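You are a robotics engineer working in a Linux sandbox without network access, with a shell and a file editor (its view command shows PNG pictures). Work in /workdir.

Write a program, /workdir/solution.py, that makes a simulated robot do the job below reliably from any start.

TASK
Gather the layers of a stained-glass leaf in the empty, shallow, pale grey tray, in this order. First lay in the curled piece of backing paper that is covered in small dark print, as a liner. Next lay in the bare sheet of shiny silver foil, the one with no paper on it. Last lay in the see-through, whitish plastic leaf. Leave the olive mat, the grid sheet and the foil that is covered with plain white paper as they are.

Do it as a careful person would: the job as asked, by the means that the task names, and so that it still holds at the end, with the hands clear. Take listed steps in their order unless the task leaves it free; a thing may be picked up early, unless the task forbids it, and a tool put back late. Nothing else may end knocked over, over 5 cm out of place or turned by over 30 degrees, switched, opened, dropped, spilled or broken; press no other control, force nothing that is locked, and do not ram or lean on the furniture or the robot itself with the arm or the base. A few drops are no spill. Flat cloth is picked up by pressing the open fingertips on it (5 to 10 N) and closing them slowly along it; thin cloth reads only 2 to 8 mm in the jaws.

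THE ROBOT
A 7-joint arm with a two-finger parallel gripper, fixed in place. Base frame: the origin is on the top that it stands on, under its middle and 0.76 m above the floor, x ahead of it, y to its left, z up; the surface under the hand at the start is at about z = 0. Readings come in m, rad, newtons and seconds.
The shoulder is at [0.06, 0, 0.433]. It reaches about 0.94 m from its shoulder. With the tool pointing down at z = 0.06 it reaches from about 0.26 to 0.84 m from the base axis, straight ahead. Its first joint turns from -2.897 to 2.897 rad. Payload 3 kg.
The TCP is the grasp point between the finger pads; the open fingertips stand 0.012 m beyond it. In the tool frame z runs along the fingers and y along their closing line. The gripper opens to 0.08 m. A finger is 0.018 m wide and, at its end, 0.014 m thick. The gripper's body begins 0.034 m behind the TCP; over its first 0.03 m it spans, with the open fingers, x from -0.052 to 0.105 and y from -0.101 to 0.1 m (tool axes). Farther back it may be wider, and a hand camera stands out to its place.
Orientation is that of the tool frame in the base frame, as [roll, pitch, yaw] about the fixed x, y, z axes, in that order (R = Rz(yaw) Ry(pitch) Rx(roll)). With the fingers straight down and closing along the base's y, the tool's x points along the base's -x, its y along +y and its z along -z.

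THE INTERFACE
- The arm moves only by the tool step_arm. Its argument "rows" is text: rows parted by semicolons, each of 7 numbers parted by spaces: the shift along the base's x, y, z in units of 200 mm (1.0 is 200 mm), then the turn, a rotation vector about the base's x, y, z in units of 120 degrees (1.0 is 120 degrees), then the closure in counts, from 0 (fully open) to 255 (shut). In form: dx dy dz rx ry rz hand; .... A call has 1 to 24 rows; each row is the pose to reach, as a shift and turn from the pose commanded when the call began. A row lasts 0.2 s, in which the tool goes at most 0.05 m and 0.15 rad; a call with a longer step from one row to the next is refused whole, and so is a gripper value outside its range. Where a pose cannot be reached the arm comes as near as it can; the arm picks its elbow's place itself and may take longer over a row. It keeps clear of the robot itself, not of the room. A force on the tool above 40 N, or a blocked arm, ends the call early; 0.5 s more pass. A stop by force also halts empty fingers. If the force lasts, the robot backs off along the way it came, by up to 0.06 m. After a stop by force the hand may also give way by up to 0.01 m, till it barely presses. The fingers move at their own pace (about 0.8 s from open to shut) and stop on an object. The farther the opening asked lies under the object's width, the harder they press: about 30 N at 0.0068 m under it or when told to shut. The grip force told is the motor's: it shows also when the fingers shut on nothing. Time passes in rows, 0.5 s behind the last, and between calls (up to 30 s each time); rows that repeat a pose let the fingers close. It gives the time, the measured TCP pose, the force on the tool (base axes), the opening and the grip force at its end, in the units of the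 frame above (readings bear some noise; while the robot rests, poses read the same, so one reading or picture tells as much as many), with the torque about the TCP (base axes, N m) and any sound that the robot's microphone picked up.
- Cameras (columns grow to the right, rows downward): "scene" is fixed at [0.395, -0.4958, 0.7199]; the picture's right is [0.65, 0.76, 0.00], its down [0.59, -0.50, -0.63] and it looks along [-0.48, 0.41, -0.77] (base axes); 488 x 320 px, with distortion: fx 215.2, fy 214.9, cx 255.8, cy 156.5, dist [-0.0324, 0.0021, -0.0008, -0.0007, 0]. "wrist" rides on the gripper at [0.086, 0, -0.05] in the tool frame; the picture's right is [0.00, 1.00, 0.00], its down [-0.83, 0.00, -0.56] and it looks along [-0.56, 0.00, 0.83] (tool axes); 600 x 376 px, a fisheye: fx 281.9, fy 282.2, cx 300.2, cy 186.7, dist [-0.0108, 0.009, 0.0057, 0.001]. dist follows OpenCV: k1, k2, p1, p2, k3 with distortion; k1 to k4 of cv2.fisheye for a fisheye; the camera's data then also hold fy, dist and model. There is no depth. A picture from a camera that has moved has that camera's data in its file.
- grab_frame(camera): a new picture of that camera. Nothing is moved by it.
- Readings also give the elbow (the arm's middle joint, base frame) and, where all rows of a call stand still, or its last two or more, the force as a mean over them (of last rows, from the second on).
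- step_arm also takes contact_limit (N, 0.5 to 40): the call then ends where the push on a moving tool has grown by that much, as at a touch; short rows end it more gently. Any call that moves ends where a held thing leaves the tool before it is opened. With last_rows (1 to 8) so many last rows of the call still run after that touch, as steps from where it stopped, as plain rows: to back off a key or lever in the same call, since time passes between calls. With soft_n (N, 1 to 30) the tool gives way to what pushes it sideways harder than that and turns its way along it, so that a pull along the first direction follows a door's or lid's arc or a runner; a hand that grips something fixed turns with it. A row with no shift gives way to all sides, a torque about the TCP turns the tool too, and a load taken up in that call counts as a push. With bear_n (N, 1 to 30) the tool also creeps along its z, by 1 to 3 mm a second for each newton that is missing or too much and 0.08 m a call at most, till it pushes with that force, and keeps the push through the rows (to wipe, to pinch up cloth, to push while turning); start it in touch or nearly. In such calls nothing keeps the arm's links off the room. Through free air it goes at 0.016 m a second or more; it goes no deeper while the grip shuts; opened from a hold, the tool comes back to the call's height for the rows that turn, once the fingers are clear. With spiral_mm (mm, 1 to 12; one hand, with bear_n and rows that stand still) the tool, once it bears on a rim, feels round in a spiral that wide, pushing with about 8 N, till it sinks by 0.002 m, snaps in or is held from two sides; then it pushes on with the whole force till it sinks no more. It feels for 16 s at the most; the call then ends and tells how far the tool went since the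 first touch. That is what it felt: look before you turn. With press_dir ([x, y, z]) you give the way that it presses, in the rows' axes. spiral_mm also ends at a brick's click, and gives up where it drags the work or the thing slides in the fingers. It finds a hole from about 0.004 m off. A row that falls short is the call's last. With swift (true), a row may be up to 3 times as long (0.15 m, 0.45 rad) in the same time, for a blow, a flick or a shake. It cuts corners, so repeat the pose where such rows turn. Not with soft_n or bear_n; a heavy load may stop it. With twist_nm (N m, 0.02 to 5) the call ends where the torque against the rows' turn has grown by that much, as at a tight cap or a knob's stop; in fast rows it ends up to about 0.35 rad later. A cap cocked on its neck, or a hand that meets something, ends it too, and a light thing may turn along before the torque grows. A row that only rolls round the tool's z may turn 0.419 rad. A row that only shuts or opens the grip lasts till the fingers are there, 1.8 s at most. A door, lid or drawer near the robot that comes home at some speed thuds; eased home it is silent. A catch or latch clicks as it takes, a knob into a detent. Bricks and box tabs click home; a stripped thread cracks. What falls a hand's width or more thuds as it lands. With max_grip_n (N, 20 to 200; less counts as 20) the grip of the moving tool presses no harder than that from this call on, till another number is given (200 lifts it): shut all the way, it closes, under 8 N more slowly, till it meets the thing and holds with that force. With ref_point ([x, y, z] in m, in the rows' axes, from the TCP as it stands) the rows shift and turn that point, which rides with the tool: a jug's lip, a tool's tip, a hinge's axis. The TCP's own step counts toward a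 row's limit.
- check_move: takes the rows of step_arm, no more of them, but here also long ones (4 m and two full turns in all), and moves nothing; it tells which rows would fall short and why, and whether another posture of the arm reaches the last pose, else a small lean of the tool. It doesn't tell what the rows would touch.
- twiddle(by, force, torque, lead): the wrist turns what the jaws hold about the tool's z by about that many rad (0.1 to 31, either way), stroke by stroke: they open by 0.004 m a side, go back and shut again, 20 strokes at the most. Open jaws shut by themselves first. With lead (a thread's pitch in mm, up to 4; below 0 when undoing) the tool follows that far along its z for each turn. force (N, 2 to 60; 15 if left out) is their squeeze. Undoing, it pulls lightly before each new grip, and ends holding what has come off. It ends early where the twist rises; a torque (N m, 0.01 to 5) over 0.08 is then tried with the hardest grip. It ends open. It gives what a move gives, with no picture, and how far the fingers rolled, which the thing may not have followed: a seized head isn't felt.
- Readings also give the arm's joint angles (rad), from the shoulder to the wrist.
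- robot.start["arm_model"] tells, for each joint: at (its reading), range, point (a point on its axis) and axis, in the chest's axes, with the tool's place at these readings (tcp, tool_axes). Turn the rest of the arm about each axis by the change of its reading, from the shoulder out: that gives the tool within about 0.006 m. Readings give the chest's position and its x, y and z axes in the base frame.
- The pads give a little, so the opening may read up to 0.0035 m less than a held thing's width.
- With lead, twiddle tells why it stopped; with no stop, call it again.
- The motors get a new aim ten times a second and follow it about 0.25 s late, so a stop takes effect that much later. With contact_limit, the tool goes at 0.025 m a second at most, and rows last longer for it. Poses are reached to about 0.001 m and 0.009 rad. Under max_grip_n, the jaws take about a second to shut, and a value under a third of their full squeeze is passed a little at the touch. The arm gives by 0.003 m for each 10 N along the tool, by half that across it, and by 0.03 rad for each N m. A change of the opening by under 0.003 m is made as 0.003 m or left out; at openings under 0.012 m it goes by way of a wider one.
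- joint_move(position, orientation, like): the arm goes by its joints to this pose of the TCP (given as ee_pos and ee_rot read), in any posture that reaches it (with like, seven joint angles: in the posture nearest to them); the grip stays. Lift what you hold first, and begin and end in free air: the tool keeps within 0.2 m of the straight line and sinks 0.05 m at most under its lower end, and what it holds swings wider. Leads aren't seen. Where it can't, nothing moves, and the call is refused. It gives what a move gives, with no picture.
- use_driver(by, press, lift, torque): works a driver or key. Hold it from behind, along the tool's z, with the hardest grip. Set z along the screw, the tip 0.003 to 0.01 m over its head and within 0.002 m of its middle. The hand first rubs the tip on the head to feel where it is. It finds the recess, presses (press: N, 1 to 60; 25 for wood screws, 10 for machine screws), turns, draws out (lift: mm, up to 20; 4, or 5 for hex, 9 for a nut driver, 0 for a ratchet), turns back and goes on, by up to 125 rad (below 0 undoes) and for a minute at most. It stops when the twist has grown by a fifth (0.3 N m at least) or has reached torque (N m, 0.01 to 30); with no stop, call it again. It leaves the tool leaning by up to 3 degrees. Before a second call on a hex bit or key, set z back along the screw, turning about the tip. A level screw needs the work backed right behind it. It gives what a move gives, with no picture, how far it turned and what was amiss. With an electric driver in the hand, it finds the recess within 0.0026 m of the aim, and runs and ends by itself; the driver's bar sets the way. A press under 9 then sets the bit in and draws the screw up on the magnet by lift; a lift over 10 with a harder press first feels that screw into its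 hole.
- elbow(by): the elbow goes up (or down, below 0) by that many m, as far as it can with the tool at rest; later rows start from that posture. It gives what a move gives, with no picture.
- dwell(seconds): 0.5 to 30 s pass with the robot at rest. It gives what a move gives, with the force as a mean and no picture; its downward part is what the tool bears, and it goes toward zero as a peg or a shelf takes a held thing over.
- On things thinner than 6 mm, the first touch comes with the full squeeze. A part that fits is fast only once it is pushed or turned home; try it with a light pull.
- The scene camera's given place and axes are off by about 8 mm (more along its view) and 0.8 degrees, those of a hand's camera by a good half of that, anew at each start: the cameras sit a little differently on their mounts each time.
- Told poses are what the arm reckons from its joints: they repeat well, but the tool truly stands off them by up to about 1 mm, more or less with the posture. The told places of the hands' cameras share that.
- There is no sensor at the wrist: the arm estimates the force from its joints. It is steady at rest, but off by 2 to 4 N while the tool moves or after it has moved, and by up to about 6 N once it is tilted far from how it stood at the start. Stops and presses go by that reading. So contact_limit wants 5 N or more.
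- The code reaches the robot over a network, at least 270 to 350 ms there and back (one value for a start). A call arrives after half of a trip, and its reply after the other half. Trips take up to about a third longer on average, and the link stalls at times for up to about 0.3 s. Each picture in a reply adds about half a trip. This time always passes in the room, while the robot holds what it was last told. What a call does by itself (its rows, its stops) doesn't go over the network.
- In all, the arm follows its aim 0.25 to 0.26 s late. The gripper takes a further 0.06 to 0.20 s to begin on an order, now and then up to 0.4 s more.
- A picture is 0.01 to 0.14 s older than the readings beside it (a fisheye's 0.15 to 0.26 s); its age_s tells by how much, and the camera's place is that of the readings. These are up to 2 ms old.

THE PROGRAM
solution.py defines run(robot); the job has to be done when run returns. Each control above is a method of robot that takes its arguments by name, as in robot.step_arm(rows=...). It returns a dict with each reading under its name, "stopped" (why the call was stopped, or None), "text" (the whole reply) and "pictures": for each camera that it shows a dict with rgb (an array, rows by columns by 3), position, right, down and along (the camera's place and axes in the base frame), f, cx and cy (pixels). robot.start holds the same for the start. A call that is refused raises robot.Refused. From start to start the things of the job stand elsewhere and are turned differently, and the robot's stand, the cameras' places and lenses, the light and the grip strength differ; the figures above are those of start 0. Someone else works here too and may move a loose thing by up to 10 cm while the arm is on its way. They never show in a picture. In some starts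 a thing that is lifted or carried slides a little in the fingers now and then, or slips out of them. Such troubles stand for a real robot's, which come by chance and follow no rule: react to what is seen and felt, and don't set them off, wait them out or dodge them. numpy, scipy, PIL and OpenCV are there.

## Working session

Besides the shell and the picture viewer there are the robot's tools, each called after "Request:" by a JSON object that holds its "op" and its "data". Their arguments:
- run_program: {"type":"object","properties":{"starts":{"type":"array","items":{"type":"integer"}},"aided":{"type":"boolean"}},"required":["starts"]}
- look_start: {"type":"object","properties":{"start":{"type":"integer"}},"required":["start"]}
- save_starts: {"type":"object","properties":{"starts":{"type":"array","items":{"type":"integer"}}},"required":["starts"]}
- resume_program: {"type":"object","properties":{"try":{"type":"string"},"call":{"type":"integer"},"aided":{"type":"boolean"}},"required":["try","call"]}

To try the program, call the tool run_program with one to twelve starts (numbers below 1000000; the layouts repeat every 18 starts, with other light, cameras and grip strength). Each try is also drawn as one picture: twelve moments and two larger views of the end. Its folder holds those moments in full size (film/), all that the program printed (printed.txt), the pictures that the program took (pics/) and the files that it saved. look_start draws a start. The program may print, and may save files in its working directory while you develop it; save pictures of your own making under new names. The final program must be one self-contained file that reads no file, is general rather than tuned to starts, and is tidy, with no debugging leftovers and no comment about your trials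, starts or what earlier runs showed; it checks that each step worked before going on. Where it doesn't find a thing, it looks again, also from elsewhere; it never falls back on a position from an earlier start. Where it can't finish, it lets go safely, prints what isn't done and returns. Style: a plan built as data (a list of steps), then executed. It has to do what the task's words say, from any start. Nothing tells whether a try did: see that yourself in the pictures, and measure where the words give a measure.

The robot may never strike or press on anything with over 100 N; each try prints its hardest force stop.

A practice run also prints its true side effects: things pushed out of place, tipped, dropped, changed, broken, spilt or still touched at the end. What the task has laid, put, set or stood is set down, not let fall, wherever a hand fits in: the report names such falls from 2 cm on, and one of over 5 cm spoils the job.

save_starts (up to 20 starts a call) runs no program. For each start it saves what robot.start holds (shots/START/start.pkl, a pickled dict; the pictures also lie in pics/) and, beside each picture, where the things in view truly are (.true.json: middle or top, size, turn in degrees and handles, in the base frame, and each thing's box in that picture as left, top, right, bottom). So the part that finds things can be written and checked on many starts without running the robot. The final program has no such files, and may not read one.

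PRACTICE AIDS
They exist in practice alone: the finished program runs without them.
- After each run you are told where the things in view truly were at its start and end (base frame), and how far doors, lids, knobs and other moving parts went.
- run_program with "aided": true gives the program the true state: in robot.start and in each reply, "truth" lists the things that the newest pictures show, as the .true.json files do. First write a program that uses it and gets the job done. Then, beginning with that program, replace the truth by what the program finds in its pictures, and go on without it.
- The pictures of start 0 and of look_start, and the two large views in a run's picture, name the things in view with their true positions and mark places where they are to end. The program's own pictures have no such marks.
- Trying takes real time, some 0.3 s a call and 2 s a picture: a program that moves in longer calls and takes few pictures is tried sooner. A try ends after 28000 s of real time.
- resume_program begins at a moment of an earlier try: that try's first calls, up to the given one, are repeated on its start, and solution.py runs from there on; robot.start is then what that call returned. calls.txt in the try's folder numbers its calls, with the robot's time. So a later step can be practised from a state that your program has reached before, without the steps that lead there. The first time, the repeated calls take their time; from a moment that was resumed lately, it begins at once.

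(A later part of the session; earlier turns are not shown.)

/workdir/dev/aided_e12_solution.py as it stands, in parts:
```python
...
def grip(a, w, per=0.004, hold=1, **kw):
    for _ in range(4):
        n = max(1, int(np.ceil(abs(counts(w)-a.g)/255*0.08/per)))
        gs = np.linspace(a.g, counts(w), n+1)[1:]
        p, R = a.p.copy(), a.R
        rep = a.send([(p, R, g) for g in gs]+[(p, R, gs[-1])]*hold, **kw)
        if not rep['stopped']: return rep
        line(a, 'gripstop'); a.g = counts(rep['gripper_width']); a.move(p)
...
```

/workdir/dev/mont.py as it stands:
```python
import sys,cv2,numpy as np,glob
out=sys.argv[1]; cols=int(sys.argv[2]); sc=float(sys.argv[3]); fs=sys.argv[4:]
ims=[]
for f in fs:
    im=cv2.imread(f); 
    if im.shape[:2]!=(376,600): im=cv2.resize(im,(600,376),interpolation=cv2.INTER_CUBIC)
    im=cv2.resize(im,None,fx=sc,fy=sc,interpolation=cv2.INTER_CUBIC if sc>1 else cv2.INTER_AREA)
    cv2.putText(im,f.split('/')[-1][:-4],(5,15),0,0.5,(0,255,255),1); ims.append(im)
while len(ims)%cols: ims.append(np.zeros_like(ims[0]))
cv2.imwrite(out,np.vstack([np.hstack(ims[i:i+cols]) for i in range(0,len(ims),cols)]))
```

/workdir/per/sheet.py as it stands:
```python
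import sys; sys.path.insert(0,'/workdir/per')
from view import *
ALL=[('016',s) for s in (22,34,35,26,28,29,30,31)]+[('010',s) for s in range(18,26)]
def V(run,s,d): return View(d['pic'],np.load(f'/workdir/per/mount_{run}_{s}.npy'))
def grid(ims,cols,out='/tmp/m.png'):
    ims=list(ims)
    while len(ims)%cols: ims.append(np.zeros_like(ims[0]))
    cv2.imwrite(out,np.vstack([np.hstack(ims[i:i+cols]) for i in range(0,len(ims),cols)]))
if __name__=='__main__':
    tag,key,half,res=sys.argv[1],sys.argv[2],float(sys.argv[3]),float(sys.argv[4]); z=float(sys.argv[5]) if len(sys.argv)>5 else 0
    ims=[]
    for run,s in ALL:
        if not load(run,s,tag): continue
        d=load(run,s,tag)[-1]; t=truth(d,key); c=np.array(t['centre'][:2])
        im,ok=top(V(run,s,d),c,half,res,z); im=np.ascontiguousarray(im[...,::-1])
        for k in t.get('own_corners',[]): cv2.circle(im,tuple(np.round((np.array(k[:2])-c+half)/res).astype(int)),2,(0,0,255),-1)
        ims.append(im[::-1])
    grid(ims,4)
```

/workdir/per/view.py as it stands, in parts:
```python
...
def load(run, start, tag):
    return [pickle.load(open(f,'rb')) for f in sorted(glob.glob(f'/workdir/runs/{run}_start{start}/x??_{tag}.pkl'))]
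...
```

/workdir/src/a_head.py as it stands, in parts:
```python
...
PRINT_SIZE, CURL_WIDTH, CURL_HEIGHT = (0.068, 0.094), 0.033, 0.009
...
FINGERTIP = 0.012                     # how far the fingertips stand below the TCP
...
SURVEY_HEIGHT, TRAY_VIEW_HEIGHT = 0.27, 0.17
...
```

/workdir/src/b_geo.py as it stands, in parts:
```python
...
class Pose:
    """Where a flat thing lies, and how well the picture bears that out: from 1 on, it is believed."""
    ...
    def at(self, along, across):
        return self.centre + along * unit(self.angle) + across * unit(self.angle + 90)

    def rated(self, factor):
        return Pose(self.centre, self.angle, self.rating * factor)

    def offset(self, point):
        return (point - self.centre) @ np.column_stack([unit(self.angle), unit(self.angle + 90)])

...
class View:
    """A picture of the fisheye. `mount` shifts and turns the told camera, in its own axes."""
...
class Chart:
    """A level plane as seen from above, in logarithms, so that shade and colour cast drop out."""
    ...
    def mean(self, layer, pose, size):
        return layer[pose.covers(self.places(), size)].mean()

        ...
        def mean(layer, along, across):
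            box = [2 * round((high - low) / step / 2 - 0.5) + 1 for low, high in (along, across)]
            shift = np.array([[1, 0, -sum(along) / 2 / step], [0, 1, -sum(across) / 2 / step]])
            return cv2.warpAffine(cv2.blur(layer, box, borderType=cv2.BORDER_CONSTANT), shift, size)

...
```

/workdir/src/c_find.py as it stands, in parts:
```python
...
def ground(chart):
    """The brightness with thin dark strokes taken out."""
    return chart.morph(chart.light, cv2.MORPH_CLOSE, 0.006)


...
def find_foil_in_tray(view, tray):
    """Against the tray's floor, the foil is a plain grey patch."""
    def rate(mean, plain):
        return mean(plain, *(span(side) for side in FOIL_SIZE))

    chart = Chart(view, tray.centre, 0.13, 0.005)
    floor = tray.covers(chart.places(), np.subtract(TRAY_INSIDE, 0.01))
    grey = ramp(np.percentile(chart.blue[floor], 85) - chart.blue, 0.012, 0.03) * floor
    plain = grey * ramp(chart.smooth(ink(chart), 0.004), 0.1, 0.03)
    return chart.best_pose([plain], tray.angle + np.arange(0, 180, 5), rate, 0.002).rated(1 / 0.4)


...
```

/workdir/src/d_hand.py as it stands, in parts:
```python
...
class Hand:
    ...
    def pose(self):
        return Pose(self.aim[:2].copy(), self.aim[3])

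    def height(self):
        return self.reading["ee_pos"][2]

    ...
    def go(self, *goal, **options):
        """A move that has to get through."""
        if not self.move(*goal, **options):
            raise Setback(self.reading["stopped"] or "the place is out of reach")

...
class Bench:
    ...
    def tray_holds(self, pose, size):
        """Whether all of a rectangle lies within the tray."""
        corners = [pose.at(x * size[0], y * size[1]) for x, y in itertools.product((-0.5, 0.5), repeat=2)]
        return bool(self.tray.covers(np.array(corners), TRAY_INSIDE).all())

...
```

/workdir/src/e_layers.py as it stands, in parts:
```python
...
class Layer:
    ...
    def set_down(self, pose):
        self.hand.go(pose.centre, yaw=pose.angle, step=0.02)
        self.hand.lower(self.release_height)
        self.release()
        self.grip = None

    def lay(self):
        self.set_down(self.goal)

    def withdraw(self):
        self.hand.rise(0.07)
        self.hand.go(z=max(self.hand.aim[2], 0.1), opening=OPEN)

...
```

```bash
cd /workdir; cat src/e_layers.py src/f_plan.py; cat dev/spy.py dev/tw2.py dev/b.sh
```

```text
# ---------------------------------------------------------------- the layers

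class Layer:
    """A sheet on its way into the tray.

    `pose` is where it was last seen. `grip` is the hand's pose where it took the sheet, for as long
    as the sheet may be in the jaws, and `goal` the hand's pose for laying it in. `spot` is where it
    came to lie, in the tray's axes.
    """

    way_out = np.zeros(2)

    def __init__(self, bench, below=None):
        self.bench, self.hand, self.below = bench, bench.hand, below
        self.pose = self.view = self.grip = self.goal = self.tray = self.spot = None

    def locate(self):
        self.pose, self.view = self.bench.locate(self.find, self.look_heights, self.pose)

    def reach_down(self, grip, opening, z):
        self.hand.go(grip.centre, 0.06, grip.angle, opening)
        self.hand.lower(z)
        self.grip = grip

    def left_behind(self, view):
        return self.find(view, self.pose.centre, 0.1).rating >= 1

    def pick_up(self):
        self.grasp()
        self.hand.go(self.hand.pose().centre + self.way_out, self.carry_height, step=0.02)
        view = self.bench.look()
        if self.left_behind(view) or not self.in_hand(view):
            raise Setback("it did not come along")

    def carry(self):
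        """Bring the sheet over its place, following the tray if that has been moved."""
        for _ in range(4):
            self.goal = self.goal_in(self.bench.tray)
            self.hand.go(self.goal.centre, yaw=self.goal.angle)
            view = self.bench.look(self.goal.centre, self.carry_height)
            if not self.in_hand(view):
                raise Setback("it does not show in the hand")
            if self.bench.tray_stays(view):
                self.goal = self.goal_in(self.bench.tray)
                return
            self.hand.go(z=TRAY_VIEW_HEIGHT)
            self.bench.locate_tray()
        raise Setback("the tray does not stay in sight")

    def set_down(self, pose):
        self.hand.go(pose.centre, yaw=pose.angle, step=0.02)
        self.hand.lower(self.release_height)
        self.release()
        self.grip = None

    def lay(self):
        self.set_down(self.goal)

    def withdraw(self):
        self.hand.rise(0.07)
        self.hand.go(z=max(self.hand.aim[2], 0.1), opening=OPEN)

    def lies_in_tray(self):
        self.withdraw()
        self.view = self.bench.locate_tray()
        self.tray = self.bench.tray
        pose = self.find_in_tray()
        self.spot = self.tray.offset(pose.centre) if pose else None
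        return pose is not None

    def check(self):
        if not self.lies_in_tray():
            self.goal = None
            raise Setback("it does not show there")

    def recover(self):
        """Get clear after a setback, and give the step to go on with. In doubt, the jaws open low down."""
        self.hand.rise(self.carry_height)
        if self.grip:
            view = self.bench.look()
            if not self.left_behind(view):
                if self.in_hand(view):
                    return self.carry
                self.set_down(self.goal or self.grip)
        self.withdraw()
        carried, self.grip, self.goal = self.goal, None, None
        return self.check if carried and self.lies_in_tray() else self.locate

    def give_up(self):
        """Lay the sheet back where it came from."""
        self.hand.rise(self.carry_height)
        if self.grip:
            self.set_down(Pose(self.grip.centre + self.way_out, self.grip.angle))
        self.withdraw()


class Paper(Layer):
    """The paper is taken by its curl, which stands up from the table."""

    find = staticmethod(find_paper)
    look_heights, carry_height, release_height = (0.18, 0.13), 0.105, 0.021
    way_out = np.array([0.02, 0.0])
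    on_curl = (-0.0465, -0.029)

    def grip_on(self, face):
        return Pose(face.at(*self.on_curl), nearest_turn(face.angle + 90, AHEAD, 180))

    def draw_near(self):
        """Where the curl lies too near the robot, hook one finger behind it and draw the paper out."""
        for _ in range(3):
            if self.hand.reaches(self.grip_on(self.pose), (0.06, 0.019)):
                return
            yaw = self.pose.angle + 158
            hook = Pose(self.pose.at(-0.078, 0.0) - OPEN / 2 * unit(yaw + 90), self.pose.angle)
            self.hand.go(hook.at(0.04, 0.0), 0.07, yaw, OPEN)
            self.hand.go(hook.centre, 0.035, step=0.02)
            self.hand.lower(0.018)
            self.hand.go(hook.at(0.036, -0.004), step=0.005)
            self.hand.go(z=0.04, step=0.01)
            self.locate()
        raise Setback("its curl stays out of reach")

    def grasp(self):
        self.reach_down(self.grip_on(self.pose), 0.055, 0.019)
        self.hand.persist(opening=0.006, rows=12)
        self.hand.persist(z=0.034, step=0.005)

    def in_hand(self, view):
        """Print shows just before one of the pads."""
        hand = self.hand.pose()
        chart = Chart(view, hand.centre, 0.04, self.hand.height() - FINGERTIP, 0.0005, whole=True)
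        strokes = ground(chart) - chart.light
        return any(chart.mean(strokes, Pose(hand.at(-0.014, side), hand.angle), (0.012, 0.022)) > 0.035
                   for side in (-0.012, 0.012))

    def goal_in(self, tray):
        """The curl goes to the near side, which leaves the flat face for the other layers."""
        face = Pose(tray.at(0.002, -0.002), tray.angle)
        return Pose(face.at(*self.on_curl), nearest_turn(face.angle + self.grip.angle - self.pose.angle, AHEAD, 360))

    def release(self):
        self.hand.persist(opening=0.043, rows=8)

    def find_in_tray(self):
        face = find_paper(self.view, self.tray.centre, 0.08)
        whole = Pose(face.at(-CURL_WIDTH / 2, 0.0), face.angle)
        inside = self.bench.tray_holds(whole, (PRINT_SIZE[0] + CURL_WIDTH, PRINT_SIZE[1]))
        return face if face.rating >= 0.8 and inside else None


class Foil(Layer):
    """The foil is pinched up in a pleat, which is smoothed out again in the tray."""

    find = staticmethod(find_foil)
    look_heights, carry_height, release_height = (0.17, 0.17), 0.1, 0.02

    def grasp(self):
        self.reach_down(Pose(self.pose.centre, nearest_turn(self.pose.angle + 90, AHEAD, 180)), 0.066, 0.015)
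        self.hand.persist(z=self.hand.press(0.0028), opening=0.0, rows=12)
        self.hand.persist(z=0.026, step=0.005)

    def in_hand(self, view):
        """The pleat keeps the jaws from shutting."""
        return 0.0007 < self.hand.reading["gripper_width"] < 0.008

    def goal_in(self, tray):
        """The foil goes on the paper's face, clear of the curl and of the tray's walls."""
        room = np.subtract(TRAY_INSIDE, FOIL_SIZE[::-1]) / 2 - 0.012
        return Pose(tray.at(*np.clip(self.below.spot + [0.016, 0.0], -room, room)), tray.angle)

    def release(self):
        self.hand.persist(z=0.0175)
        self.hand.persist(opening=0.012, rows=2)

    def smooth(self):
        """Press the fingertips on both sides of the pleat and draw them apart."""
        self.hand.move(rows=8, bear_n=9)
        for opening in (0.03, 0.05):
            self.hand.move(opening=opening, rows=5, bear_n=9)

    def find_in_tray(self):
        foil = find_foil_in_tray(self.view, self.tray)
        return foil if foil.rating >= 1 else None


class Leaf(Layer):
    """One finger stands on the table; the other slides the leaf against it, until it arches between them."""

    look_heights, carry_height, release_height = (0.17, 0.11), 0.065, 0.032

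    def find(self, view, centre, radius):
        return find_leaf(view, centre, radius, self.bench.tray)

    def free_side(self):
        """The direction in which a finger has room on the table beside the leaf."""
        chart = Chart(self.view, self.pose.centre, 0.07)
        taken = cluttered(chart) | self.bench.tray.covers(chart.places(), np.add(TRAY_SIZE, 0.004))

        def hindrance(side):
            finger = Pose(self.pose.centre + (LEAF_RADIUS + 0.01) * unit(side), side)
            return chart.mean(taken, finger, (0.02, 0.024)) + abs(side) / 500

        return min(range(-90, 91, 15), key=hindrance)

    def grasp(self):
        leaf = Pose(self.pose.centre, self.free_side())
        self.hand.roll = 0.5        # so that the standing finger touches first and the leaf cannot pass under it
        self.reach_down(Pose(leaf.at(0.0055, 0.0), leaf.angle + 90), 0.058, 0.015)
        self.hand.persist(leaf.at(0.0175, 0.0), self.hand.press(0.0034), opening=0.028, rows=5)
        self.hand.persist(z=0.024, step=0.004)
        self.hand.roll = 0.0

    def in_hand(self, view):
        """Veins show somewhere between the pads."""
        hand = self.hand.pose()
        chart = Chart(view, hand.centre, 0.05, self.hand.height(), 0.0005, whole=True)
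        lines = veins(chart)
        return any(chart.mean(lines, Pose(hand.at(along, 0.0), hand.angle), (0.012, 0.014)) > 0.03
                   for along in np.arange(-0.012, 0.025, 0.006))

    def goal_in(self, tray):
        """The leaf goes on the middle of the foil; it springs a little to the left as it is let go."""
        return Pose(tray.at(*(self.below.spot - [0.004, 0.007])), tray.angle)

    def release(self):
        """Only the finger at the leaf's edge gives way, so that the other drags nothing along."""
        self.hand.persist(self.hand.pose().at(0.0, -0.025), opening=0.078, rows=10)

    def find_in_tray(self):
        leaf = find_leaf_in_tray(self.view, self.tray, self.below.view, self.below.tray)
        return leaf if leaf.rating >= 1 and self.bench.tray_holds(leaf, (LEAF_RADIUS * 1.4,) * 2) else None


# ---------------------------------------------------------------- the plan

Step = namedtuple("Step", "words owner action")


def build_plan(bench):
    paper = Paper(bench)
    foil = Foil(bench, below=paper)
    leaf = Leaf(bench, below=foil)
    return [
        Step("look over the table", bench, bench.survey),
        Step("find the tray", bench, bench.sight_tray),

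        Step("find the printed paper", paper, paper.locate),
        Step("bring the paper within reach", paper, paper.draw_near),
        Step("pick up the paper", paper, paper.pick_up),
        Step("carry the paper to the tray", paper, paper.carry),
        Step("lay the paper in", paper, paper.lay),
        Step("see the paper lie in the tray", paper, paper.check),

        Step("find the bare foil", foil, foil.locate),
        Step("pick up the foil", foil, foil.pick_up),
        Step("carry the foil to the tray", foil, foil.carry),
        Step("lay the foil in", foil, foil.lay),
        Step("smooth the foil out", foil, foil.smooth),
        Step("see the foil lie in the tray", foil, foil.check),

        Step("find the plastic leaf", leaf, leaf.locate),
        Step("pick up the leaf", leaf, leaf.pick_up),
        Step("carry the leaf to the tray", leaf, leaf.carry),
        Step("lay the leaf in", leaf, leaf.lay),
        Step("see the leaf lie in the tray", leaf, leaf.check),
    ]


def execute(plan, troubles):
    """Work through the plan, taking up again after a setback. Gives the steps that are left."""
    actions, setbacks = [step.action for step in plan], Counter()
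    index, recovering = 0, False
    while index < len(plan) and setbacks[plan[index].owner] <= RETRIES:
        step = plan[index]
        try:
            if recovering:
                index, recovering = actions.index(step.owner.recover()), False
            else:
                step.action()
                index += 1
        except troubles as trouble:
            print(f"Could not {step.words}: {trouble}")
            setbacks[step.owner] += 1
            recovering = True
    return plan[index:]


def run(robot):
    bench, troubles = Bench(robot), (Setback, robot.Refused)
    left = execute(build_plan(bench), troubles)
    if not left:
        print("The paper, the foil and the leaf lie in the tray.")
        return
    with suppress(*troubles):
        left[0].owner.give_up()
    print("Not done:", "; ".join(step.words for step in left))


# ================= development wrapper (never part of the final file)
import pickle as _pk, sys as _sys
_log = open('log.txt', 'w')
def _say(*x): print(*x, file=_log, flush=True)
class _Spy:
    def __init__(s, r): s.r, s.start, s.Refused, s.truth, s.n, s.last, s.tag, s.calls = r, r.start, r.Refused, {}, 0, r.start, '', 0; s.note(r.start)
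    def note(s, rep):
        for t in rep.get('truth') or []: s.truth[t['name']] = t
    def st(s, key):
        ts = [t for n, t in s.truth.items() if key in n]
        if not ts: return ''
        t = ts[0]
        if key == 'marker tray': return f"tray{[round(v*1e3) for v in t['centre'][:2]]} {t['yaw']}"
        return f"{key[:5]} c{[round(v*1e3) for v in t['centre']]} top{round(t.get('top_z',0)*1e3)} o{t.get('lies_open')} ".replace(', ', ',')+str([[round(v*1e3) for v in c] for c in t.get('own_corners', [])]).replace(' ', '')
    def key(s): return 'printed' if 'paper' in s.tag else 'flat foil' if 'foil' in s.tag else 'acetate' if 'leaf' in s.tag else 'marker tray'
    def check_move(s, **kw):
        s.calls += 1; rep = s.r.check_move(**kw); _say('  check', rep['text'][:200]); return rep
    def step_arm(s, **kw):
        s.calls += 1; r = s.last = s.r.step_arm(**kw); s.note(r)
        R = Rotation.from_euler('xyz', r['ee_rot']); y = R.as_euler('ZXY', degrees=True)
        if r['ee_pos'][2] < 0.08 or r['stopped'] or 'out of reach' in r['text']:
            _say(f"  #{s.calls} t{r['clock']:.0f} p{[round(v*1e3,1) for v in r['ee_pos']]} y{y[0]:.0f} r{y[1]:+.1f} F{r['wrist_force']} w{r['gripper_width']*1e3:.1f} g{r['gripper_force']}".replace(', ', ','), *[k for k in kw if k != 'rows'], 'SHORT' if 'out of reach' in r['text'] else '', ('STOP '+r['stopped'][:110]) if r['stopped'] else '', s.st(s.key()) if r['ee_pos'][2] < 0.08 else '')
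        return r
    def grab_frame(s, **kw):
        s.calls += 1; rep = s.r.grab_frame(**kw); s.note(rep); s.n += 1
        pic = rep['pictures'][kw['camera']]; name = f"x{s.n:02d}_{s.tag}"
        cv2.imwrite(name+'.png', pic['rgb'][..., ::-1])
        _pk.dump({'pic': pic, 'truth': rep.get('truth'), 'ee_pos': s.last['ee_pos'], 'ee_rot': s.last['ee_rot'], 'mount': s.bench.mount.copy()}, open(name+'.pkl', 'wb'))
        _say(f"  #{s.calls} pic {name} p{[round(v*1e3) for v in s.last['ee_pos']]} w{s.last['gripper_width']*1e3:.1f}")
        return rep
def _watch(name, spy, key):
    f = globals()[name]
    def g(*a):
        p = f(*a); _say(f"    {name} {np.round(p.centre*1e3).astype(int).tolist()} a{p.angle:.0f} r{p.rating:.2f} |", spy.st(key)); return p
    globals()[name] = g; return g
_run, _build = run, build_plan
def variant(robot, n): return int(round(abs(robot.start['ee_pos'][0])*1e4+abs(robot.start['ee_pos'][1])*1e4+robot.start['pictures']['wrist']['f']*1e3)) % n
def tweak(robot, spy): pass
def run(robot):
    global build_plan
    spy = _Spy(robot)
    Paper.find = staticmethod(_watch('find_paper', spy, 'printed')); Foil.find = staticmethod(_watch('find_foil', spy, 'flat foil'))
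    for n, k in (('find_leaf', 'acetate'), ('find_tray', 'marker tray'), ('find_foil_in_tray', 'flat foil'), ('find_leaf_in_tray', 'acetate')): _watch(n, spy, k)
    def build(bench):
        spy.bench = bench; out = []
        for st in _build(bench):
            class A:
                def __init__(s, st): s.st = st
                def __eq__(s, o): return s.st.action == o
                def __call__(s):
                    w = s.st.words; spy.tag = w.split()[0]+'_'+next((k for k in ('paper', 'foil', 'leaf') if k in w), 'tray'); _say('==', w)
                    try: s.st.action()
                    except Exception as e: _say('!! SETBACK', repr(e)[:200]); raise
            out.append(Step(st.words, st.owner, A(st)))
        return out
    build_plan = build
    tweak(robot, spy)
    _run(spy)
    _say('END', *[spy.st(k) for k in ('marker tray', 'printed', 'flat foil', 'acetate')])
def tweak(robot, spy):
    """Drop each layer once on the way, to try the recovery."""
    v = variant(robot, 4); _say('variant', v)
    globals()['RETRIES'] = 1
    orig = Layer.carry
    def carry(self):
        if not getattr(self, 'dropped', False):
            self.dropped = True
            g = self.goal_in(self.bench.tray); h = self.hand.pose()
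            share = {Paper: (0.02, 0.3, 0.6, 0.97), Foil: (0.02, 0.15, 0.75, 0.97), Leaf: (0.02, 0.1, 0.5, 0.97)}[type(self)][v]
            w = self.hand.aim[4]
            self.hand.go(h.centre+(g.centre-h.centre)*share, yaw=h.angle+(g.angle-h.angle)*share)
            self.hand.move(opening=w+0.03, rows=3); self.hand.move(opening=w, rows=4); self.hand.move(opening=w)
            _say('DROPPED', share, self.hand.reading['gripper_width'])
            self.bench.look(); _say(spy.st(spy.key()))
        return orig(self)
    Layer.carry = carry
#!/bin/bash
cd /workdir; cat src/*.py "$@" > solution.py; python -m py_compile solution.py && python -m pyflakes solution.py 2>/dev/null; wc -l solution.py
```

```bash
cd /workdir; cat per/t.py; cat per/h6.py; ls runs | tail -40; ls runs/018_start2
```

```text
import sys,time,pickle,glob; sys.path.insert(0,'/workdir/per')
src=''.join(open(f).read() for f in sorted(glob.glob('/workdir/src/[abc]_*.py'))); exec(compile(src,'sol','exec'))
from view import load, truth
from sheet import ALL, grid
def V(run,s,d): return View(d['pic'],np.load(f'/workdir/per/mount_{run}_{s}.npy'))
def true_pose(d,key):
    t=truth(d,key)
    if t is None: return None
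    if key=='marker tray': return Pose(np.array(t['centre'][:2]),t['yaw'])
    k=np.array(t['own_corners'])[:,:2]
    if key=='printed':
        v=k[2]-k[1]; p=Pose((k[1]+k[2])/2,np.degrees(np.arctan2(v[1],v[0]))-90); return Pose(p.at(-0.034,0),p.angle)
    if key=='acetate': return Pose(np.array(t['centre'][:2])-[0.002,0],0)
    v=k[1]-k[0]+k[2]-k[3]; return Pose(k.mean(0),np.degrees(np.arctan2(v[1],v[0])))
def test(find,key,tags,radius=0.35,period=180,sets=ALL):
    for tag in tags:
        o=[]; t0=time.time()
        for run,s in sets:
            for d in load(run,s,tag)[-1:]:
                v=V(run,s,d); p=find(v,v.middle(),radius); T=true_pose(d,key)
                e=T.offset(p.centre)*1e3 if T else np.array([999,999])
                o.append(f'{p.rating:.2f}'+(f'({e[0]:.0f},{e[1]:.0f},{nearest_turn(p.angle,T.angle,period)-T.angle:.0f})' if np.hypot(*e)<30 else 'x'))
        print(tag,f'{(time.time()-t0)/max(len(o),1):.1f}s',' '.join(o),flush=True)
exec(open('/workdir/per/t.py').read())
for tag,f,key in (('foil',find_foil,'flat foil'),('paper',find_paper,'printed')):
  o=[]
  for fn in sorted(glob.glob(f'/workdir/runs/017_start*/x*_pick_{tag}.pkl')):
    d=pickle.load(open(fn,'rb')); v=View(d['pic'],d['mount']); o.append(f"{f(v,np.array(d['ee_pos'][:2]),0.1).rating:.2f}")
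  print(tag,*o)
010_start23
010_start24
010_start25
011_start22
012_start22
013_start20
013_start23
014_start20
014_start23
014_start27
015_start16
015_start22
015_start34
015_start4
015_start40
015_start52
016_start22
016_start26
016_start28
016_start29
016_start30
016_start31
016_start34
016_start35
017_start0
017_start1
017_start2
017_start3
017_start4
017_start5
017_start6
017_start7
017_start8
018_start1
018_start10
018_start13
018_start2
018_start3
018_start5
018_start9
calls.txt
film
film.png
log.txt
pics
printed.txt
solution.py
x01_look_tray.pkl
x01_look_tray.png
x02_look_tray.pkl
x02_look_tray.png
x03_look_tray.pkl
x03_look_tray.png
x04_look_tray.pkl
x04_look_tray.png
x05_find_paper.pkl
x05_find_paper.png
x06_find_paper.pkl
x06_find_paper.png
x07_pick_paper.pkl
x07_pick_paper.png
x08_carry_paper.pkl
x08_carry_paper.png
x09_carry_paper.pkl
x09_carry_paper.png
x10_see_paper.pkl
x10_see_paper.png
x11_find_paper.pkl
x11_find_paper.png
x12_find_paper.pkl
x12_find_paper.png
x13_pick_paper.pkl
x13_pick_paper.png
x14_carry_paper.pkl
x14_carry_paper.png
x15_see_paper.pkl
x15_see_paper.png
x16_find_foil.pkl
x16_find_foil.png
x17_find_foil.pkl
x17_find_foil.png
x18_pick_foil.pkl
x18_pick_foil.png
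x19_carry_foil.pkl
x19_carry_foil.png
x20_carry_foil.pkl
x20_carry_foil.png
x21_carry_foil.pkl
x21_carry_foil.png
x22_carry_foil.pkl
x22_carry_foil.png
x23_find_foil.pkl
x23_find_foil.png
x24_find_foil.pkl
x24_find_foil.png
x25_find_foil.pkl
x25_find_foil.png
x26_pick_foil.pkl
x26_pick_foil.png
x27_carry_foil.pkl
x27_carry_foil.png
x28_see_foil.pkl
x28_see_foil.png
```

```bash
cd /workdir; cat > per/h7.py <<'E'
exec(open('/workdir/per/t.py').read())
def handchart(d,z_off,rad=0.04,step=0.0005):
    v=View(d['pic'],d['mount']); yaw=Rotation.from_euler('xyz',d['ee_rot']).as_euler('ZXY',degrees=True)[0]
    hand=Pose(np.array(d['ee_pos'][:2]),yaw); ch=Chart(v,hand.centre,rad,d['ee_pos'][2]-z_off,step,whole=True)
    return hand,ch
def upright(ch,hand,img):
    M=cv2.getRotationMatrix2D((ch.half,ch.half),hand.angle+90,1); return cv2.warpAffine(img,M,img.shape[:2][::-1])
if __name__=='__main__':
  files=[f'/workdir/runs/017_start{s}/'+'x*_pick_paper.pkl' for s in range(9)]+[f'/workdir/runs/017_start{s}/'+'x*_carry_paper.pkl' for s in range(9)]+[f'/workdir/runs/018_start{s}/'+'x0[89]_carry_paper.pkl' for s in (1,2,3,5,9,10,13)]
  tiles=[]
  for pat in files:
    for fn in sorted(glob.glob(pat)):
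        d=pickle.load(open(fn,'rb')); im=d['pic']['rgb'][200:376,190:410].copy()
        hand,ch=handchart(d,0.012); st=ground(ch)-ch.light
        vals=[ch.mean(st,Pose(hand.at(-0.014,side),hand.angle),(0.012,0.022)) for side in (-0.012,0.012)]
        cv2.putText(im,fn.split('runs/')[1][:16].replace('start','')+' %.2f %.2f'%tuple(vals),(2,12),0,0.4,(255,0,0),1); tiles.append(im)
  while len(tiles)%6: tiles.append(tiles[0]*0)
  cv2.imwrite('/workdir/per/o.png',np.vstack([np.hstack(tiles[i:i+6]) for i in range(0,len(tiles),6)])[...,::-1])
E
python per/h7.py
```

```text
(no output)
```

View /workdir/per/o.png

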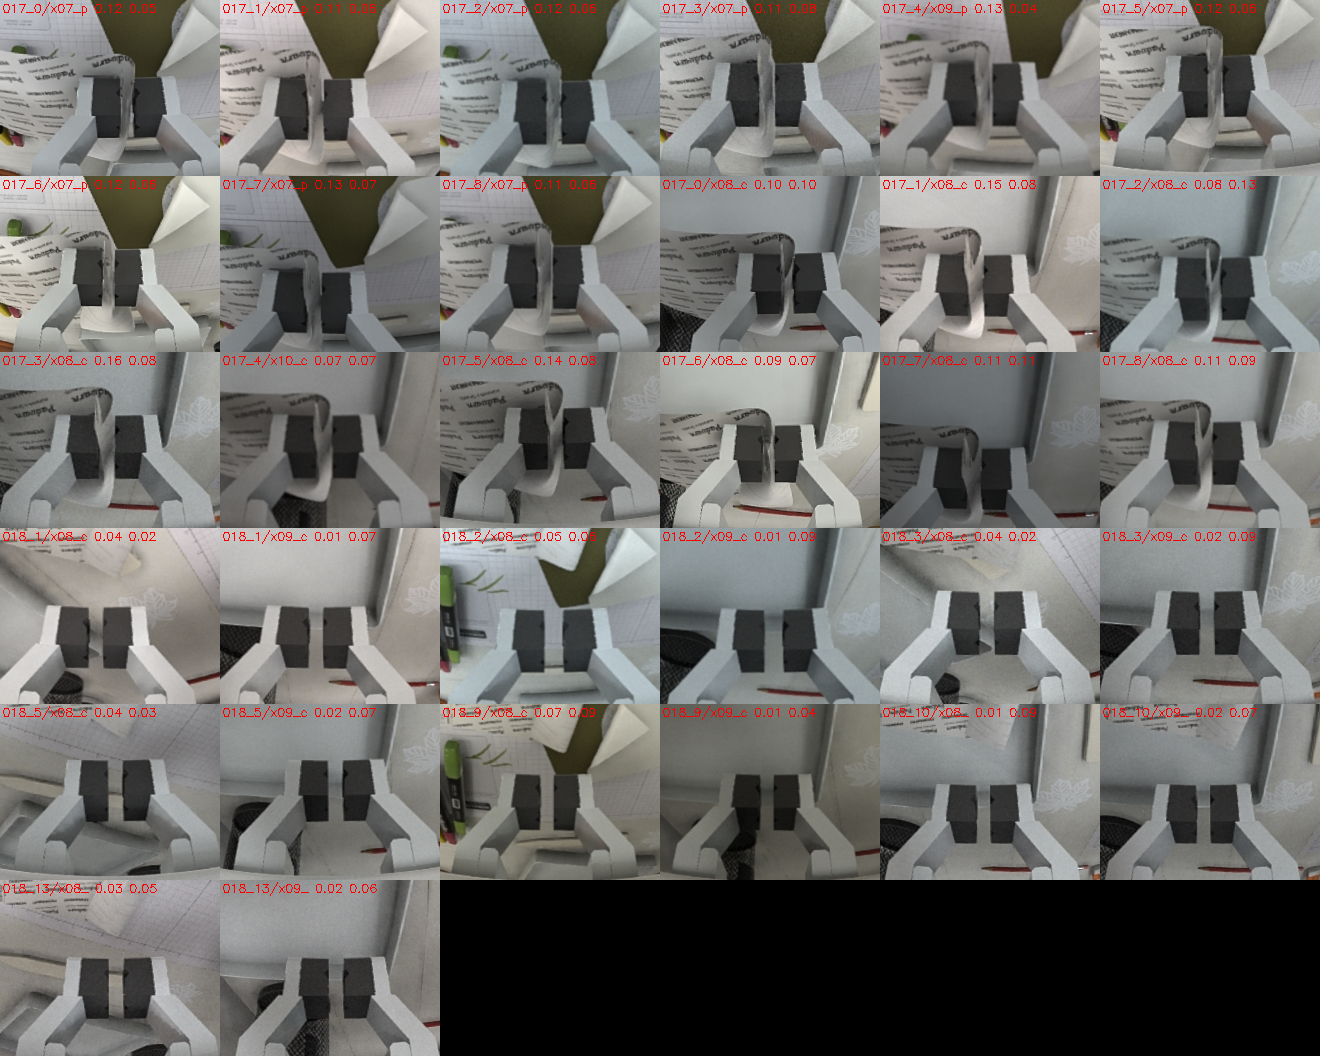

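```bash
cd /workdir; ls runs/016_start22 | grep -i paper; cat per/view.py | head -40; python dev/mont.py per/o.png 4 0.55 runs/016_start{22,34,26,35}/*paper_held*.png runs/016_start{22,34,26,35}/*paper_over*.png
```

```text
x05_paper.pkl
x05_paper.png
x07_paper.pkl
x07_paper.png
x08_paper_pre.pkl
x08_paper_pre.png
x09_paper_held.pkl
x09_paper_held.png
x10_paper_over.pkl
x10_paper_over.png
import numpy as np, cv2, pickle, glob
from scipy.spatial.transform import Rotation
from scipy.optimize import least_squares

class View:
    """A wrist picture with its camera; `mount` corrects the told place and axes (in camera axes)."""
    def __init__(self, picture, mount):
        self.picture, self.mount = picture, mount
        self.rgb = picture["rgb"]

    def camera(self, mount=None):
        mount = self.mount if mount is None else mount
        axes = np.column_stack([self.picture[k] for k in ("right", "down", "along")])
        return self.picture["position"] + axes @ mount[:3], axes @ Rotation.from_rotvec(mount[3:]).as_matrix()

    def bend(self, angle):
        k, square = self.picture["dist"], angle * angle
        return angle * (1 + square * (k[0] + square * (k[1] + square * (k[2] + square * k[3]))))

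    def pixels(self, points):
        eye, axes = self.camera()
        x, y, z = np.moveaxis((points - eye) @ axes, -1, 0)
        aside = np.hypot(x, y) + 1e-12
        angle = np.arctan2(aside, z)
        scale = self.bend(np.minimum(angle, 1.3)) / aside
        p = self.picture
        return p["cx"] + p["f"] * x * scale, p["cy"] + p["fy"] * y * scale, angle

    def rays(self, points):
        eye, axes = self.camera()
        return (points - eye) @ axes

def load(run, start, tag):
    return [pickle.load(open(f,'rb')) for f in sorted(glob.glob(f'/workdir/runs/{run}_start{start}/x??_{tag}.pkl'))]
def truth(d,key):
    r=[t for t in d['truth'] if key in t['name']]
    return r[0] if r else None
def top(view, centre, half, res=0.001, z=0.0):
    n=int(round(half/res)); a=np.arange(-n,n+1)*res
    X,Y=np.meshgrid(centre[0]+a, centre[1]+a)
```

View /workdir/per/o.png

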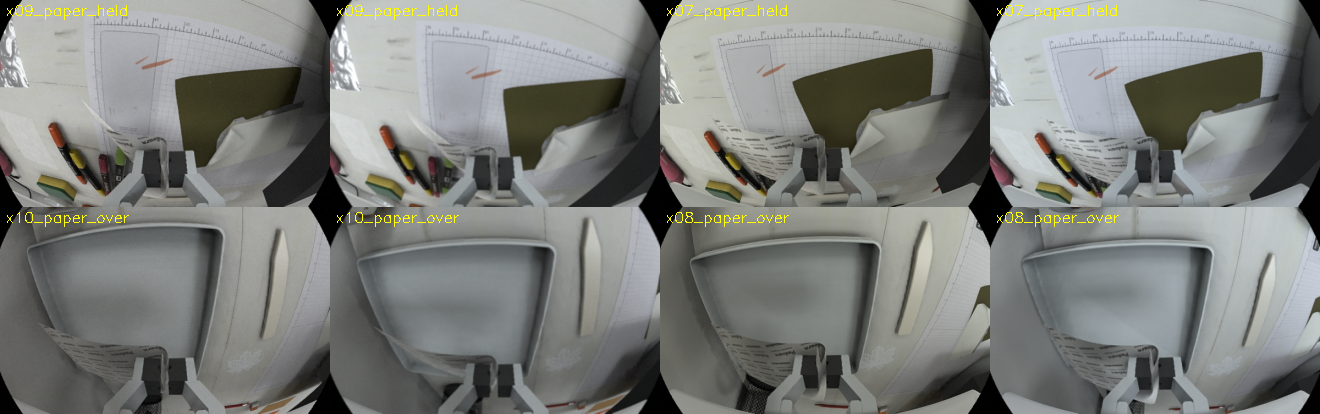

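```bash
cd /workdir; python - <<'E'
import re
p='src/e_layers.py'; s=open(p).read()
s=s.replace('''        """Print shows just before one of the pads."""
        hand = self.hand.pose()
        chart = Chart(view, hand.centre, 0.04, self.hand.height() - FINGERTIP, 0.0005, whole=True)
        strokes = ground(chart) - chart.light
        return any(chart.mean(strokes, Pose(hand.at(-0.014, side), hand.angle), (0.012, 0.022)) > 0.035
                   for side in (-0.012, 0.012))
''','''        """Print shows just before the pad on whose side the face lay."""
        hand, side = self.hand.pose(), np.sign(self.grip.offset(self.pose.centre)[1])
        chart = Chart(view, hand.centre, 0.04, self.hand.height() - FINGERTIP, 0.0005, whole=True)
        before_pad = Pose(hand.at(-0.014, 0.012 * side), hand.angle)
        return chart.mean(ground(chart) - chart.light, before_pad, (0.012, 0.022)) > 0.035
''')
s=s.replace('''        inside = self.bench.tray_holds(whole, (PRINT_SIZE[0] + CURL_WIDTH, PRINT_SIZE[1]))
''','''        inside = self.bench.tray_holds(whole, np.add(PRINT_SIZE, (CURL_WIDTH, 0.0)) - 0.02)
''')
s=s.replace('''            self.set_down(Pose(self.grip.centre + self.way_out, self.grip.angle))
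        self.withdraw()
''','''            self.set_down(Pose(self.grip.centre + self.way_out, self.grip.angle))
        self.withdraw()
        self.hand.go(z=TRAY_VIEW_HEIGHT)
''')
open(p,'w').write(s)
p='src/c_find.py'; s=open(p).read()
s=s.replace("rate, 0.002).rated(1 / 0.4)","rate, 0.002).rated(1 / 0.3)")
open(p,'w').write(s)
E
dev/b.sh dev/spy.py
```

```text
963 solution.py
```

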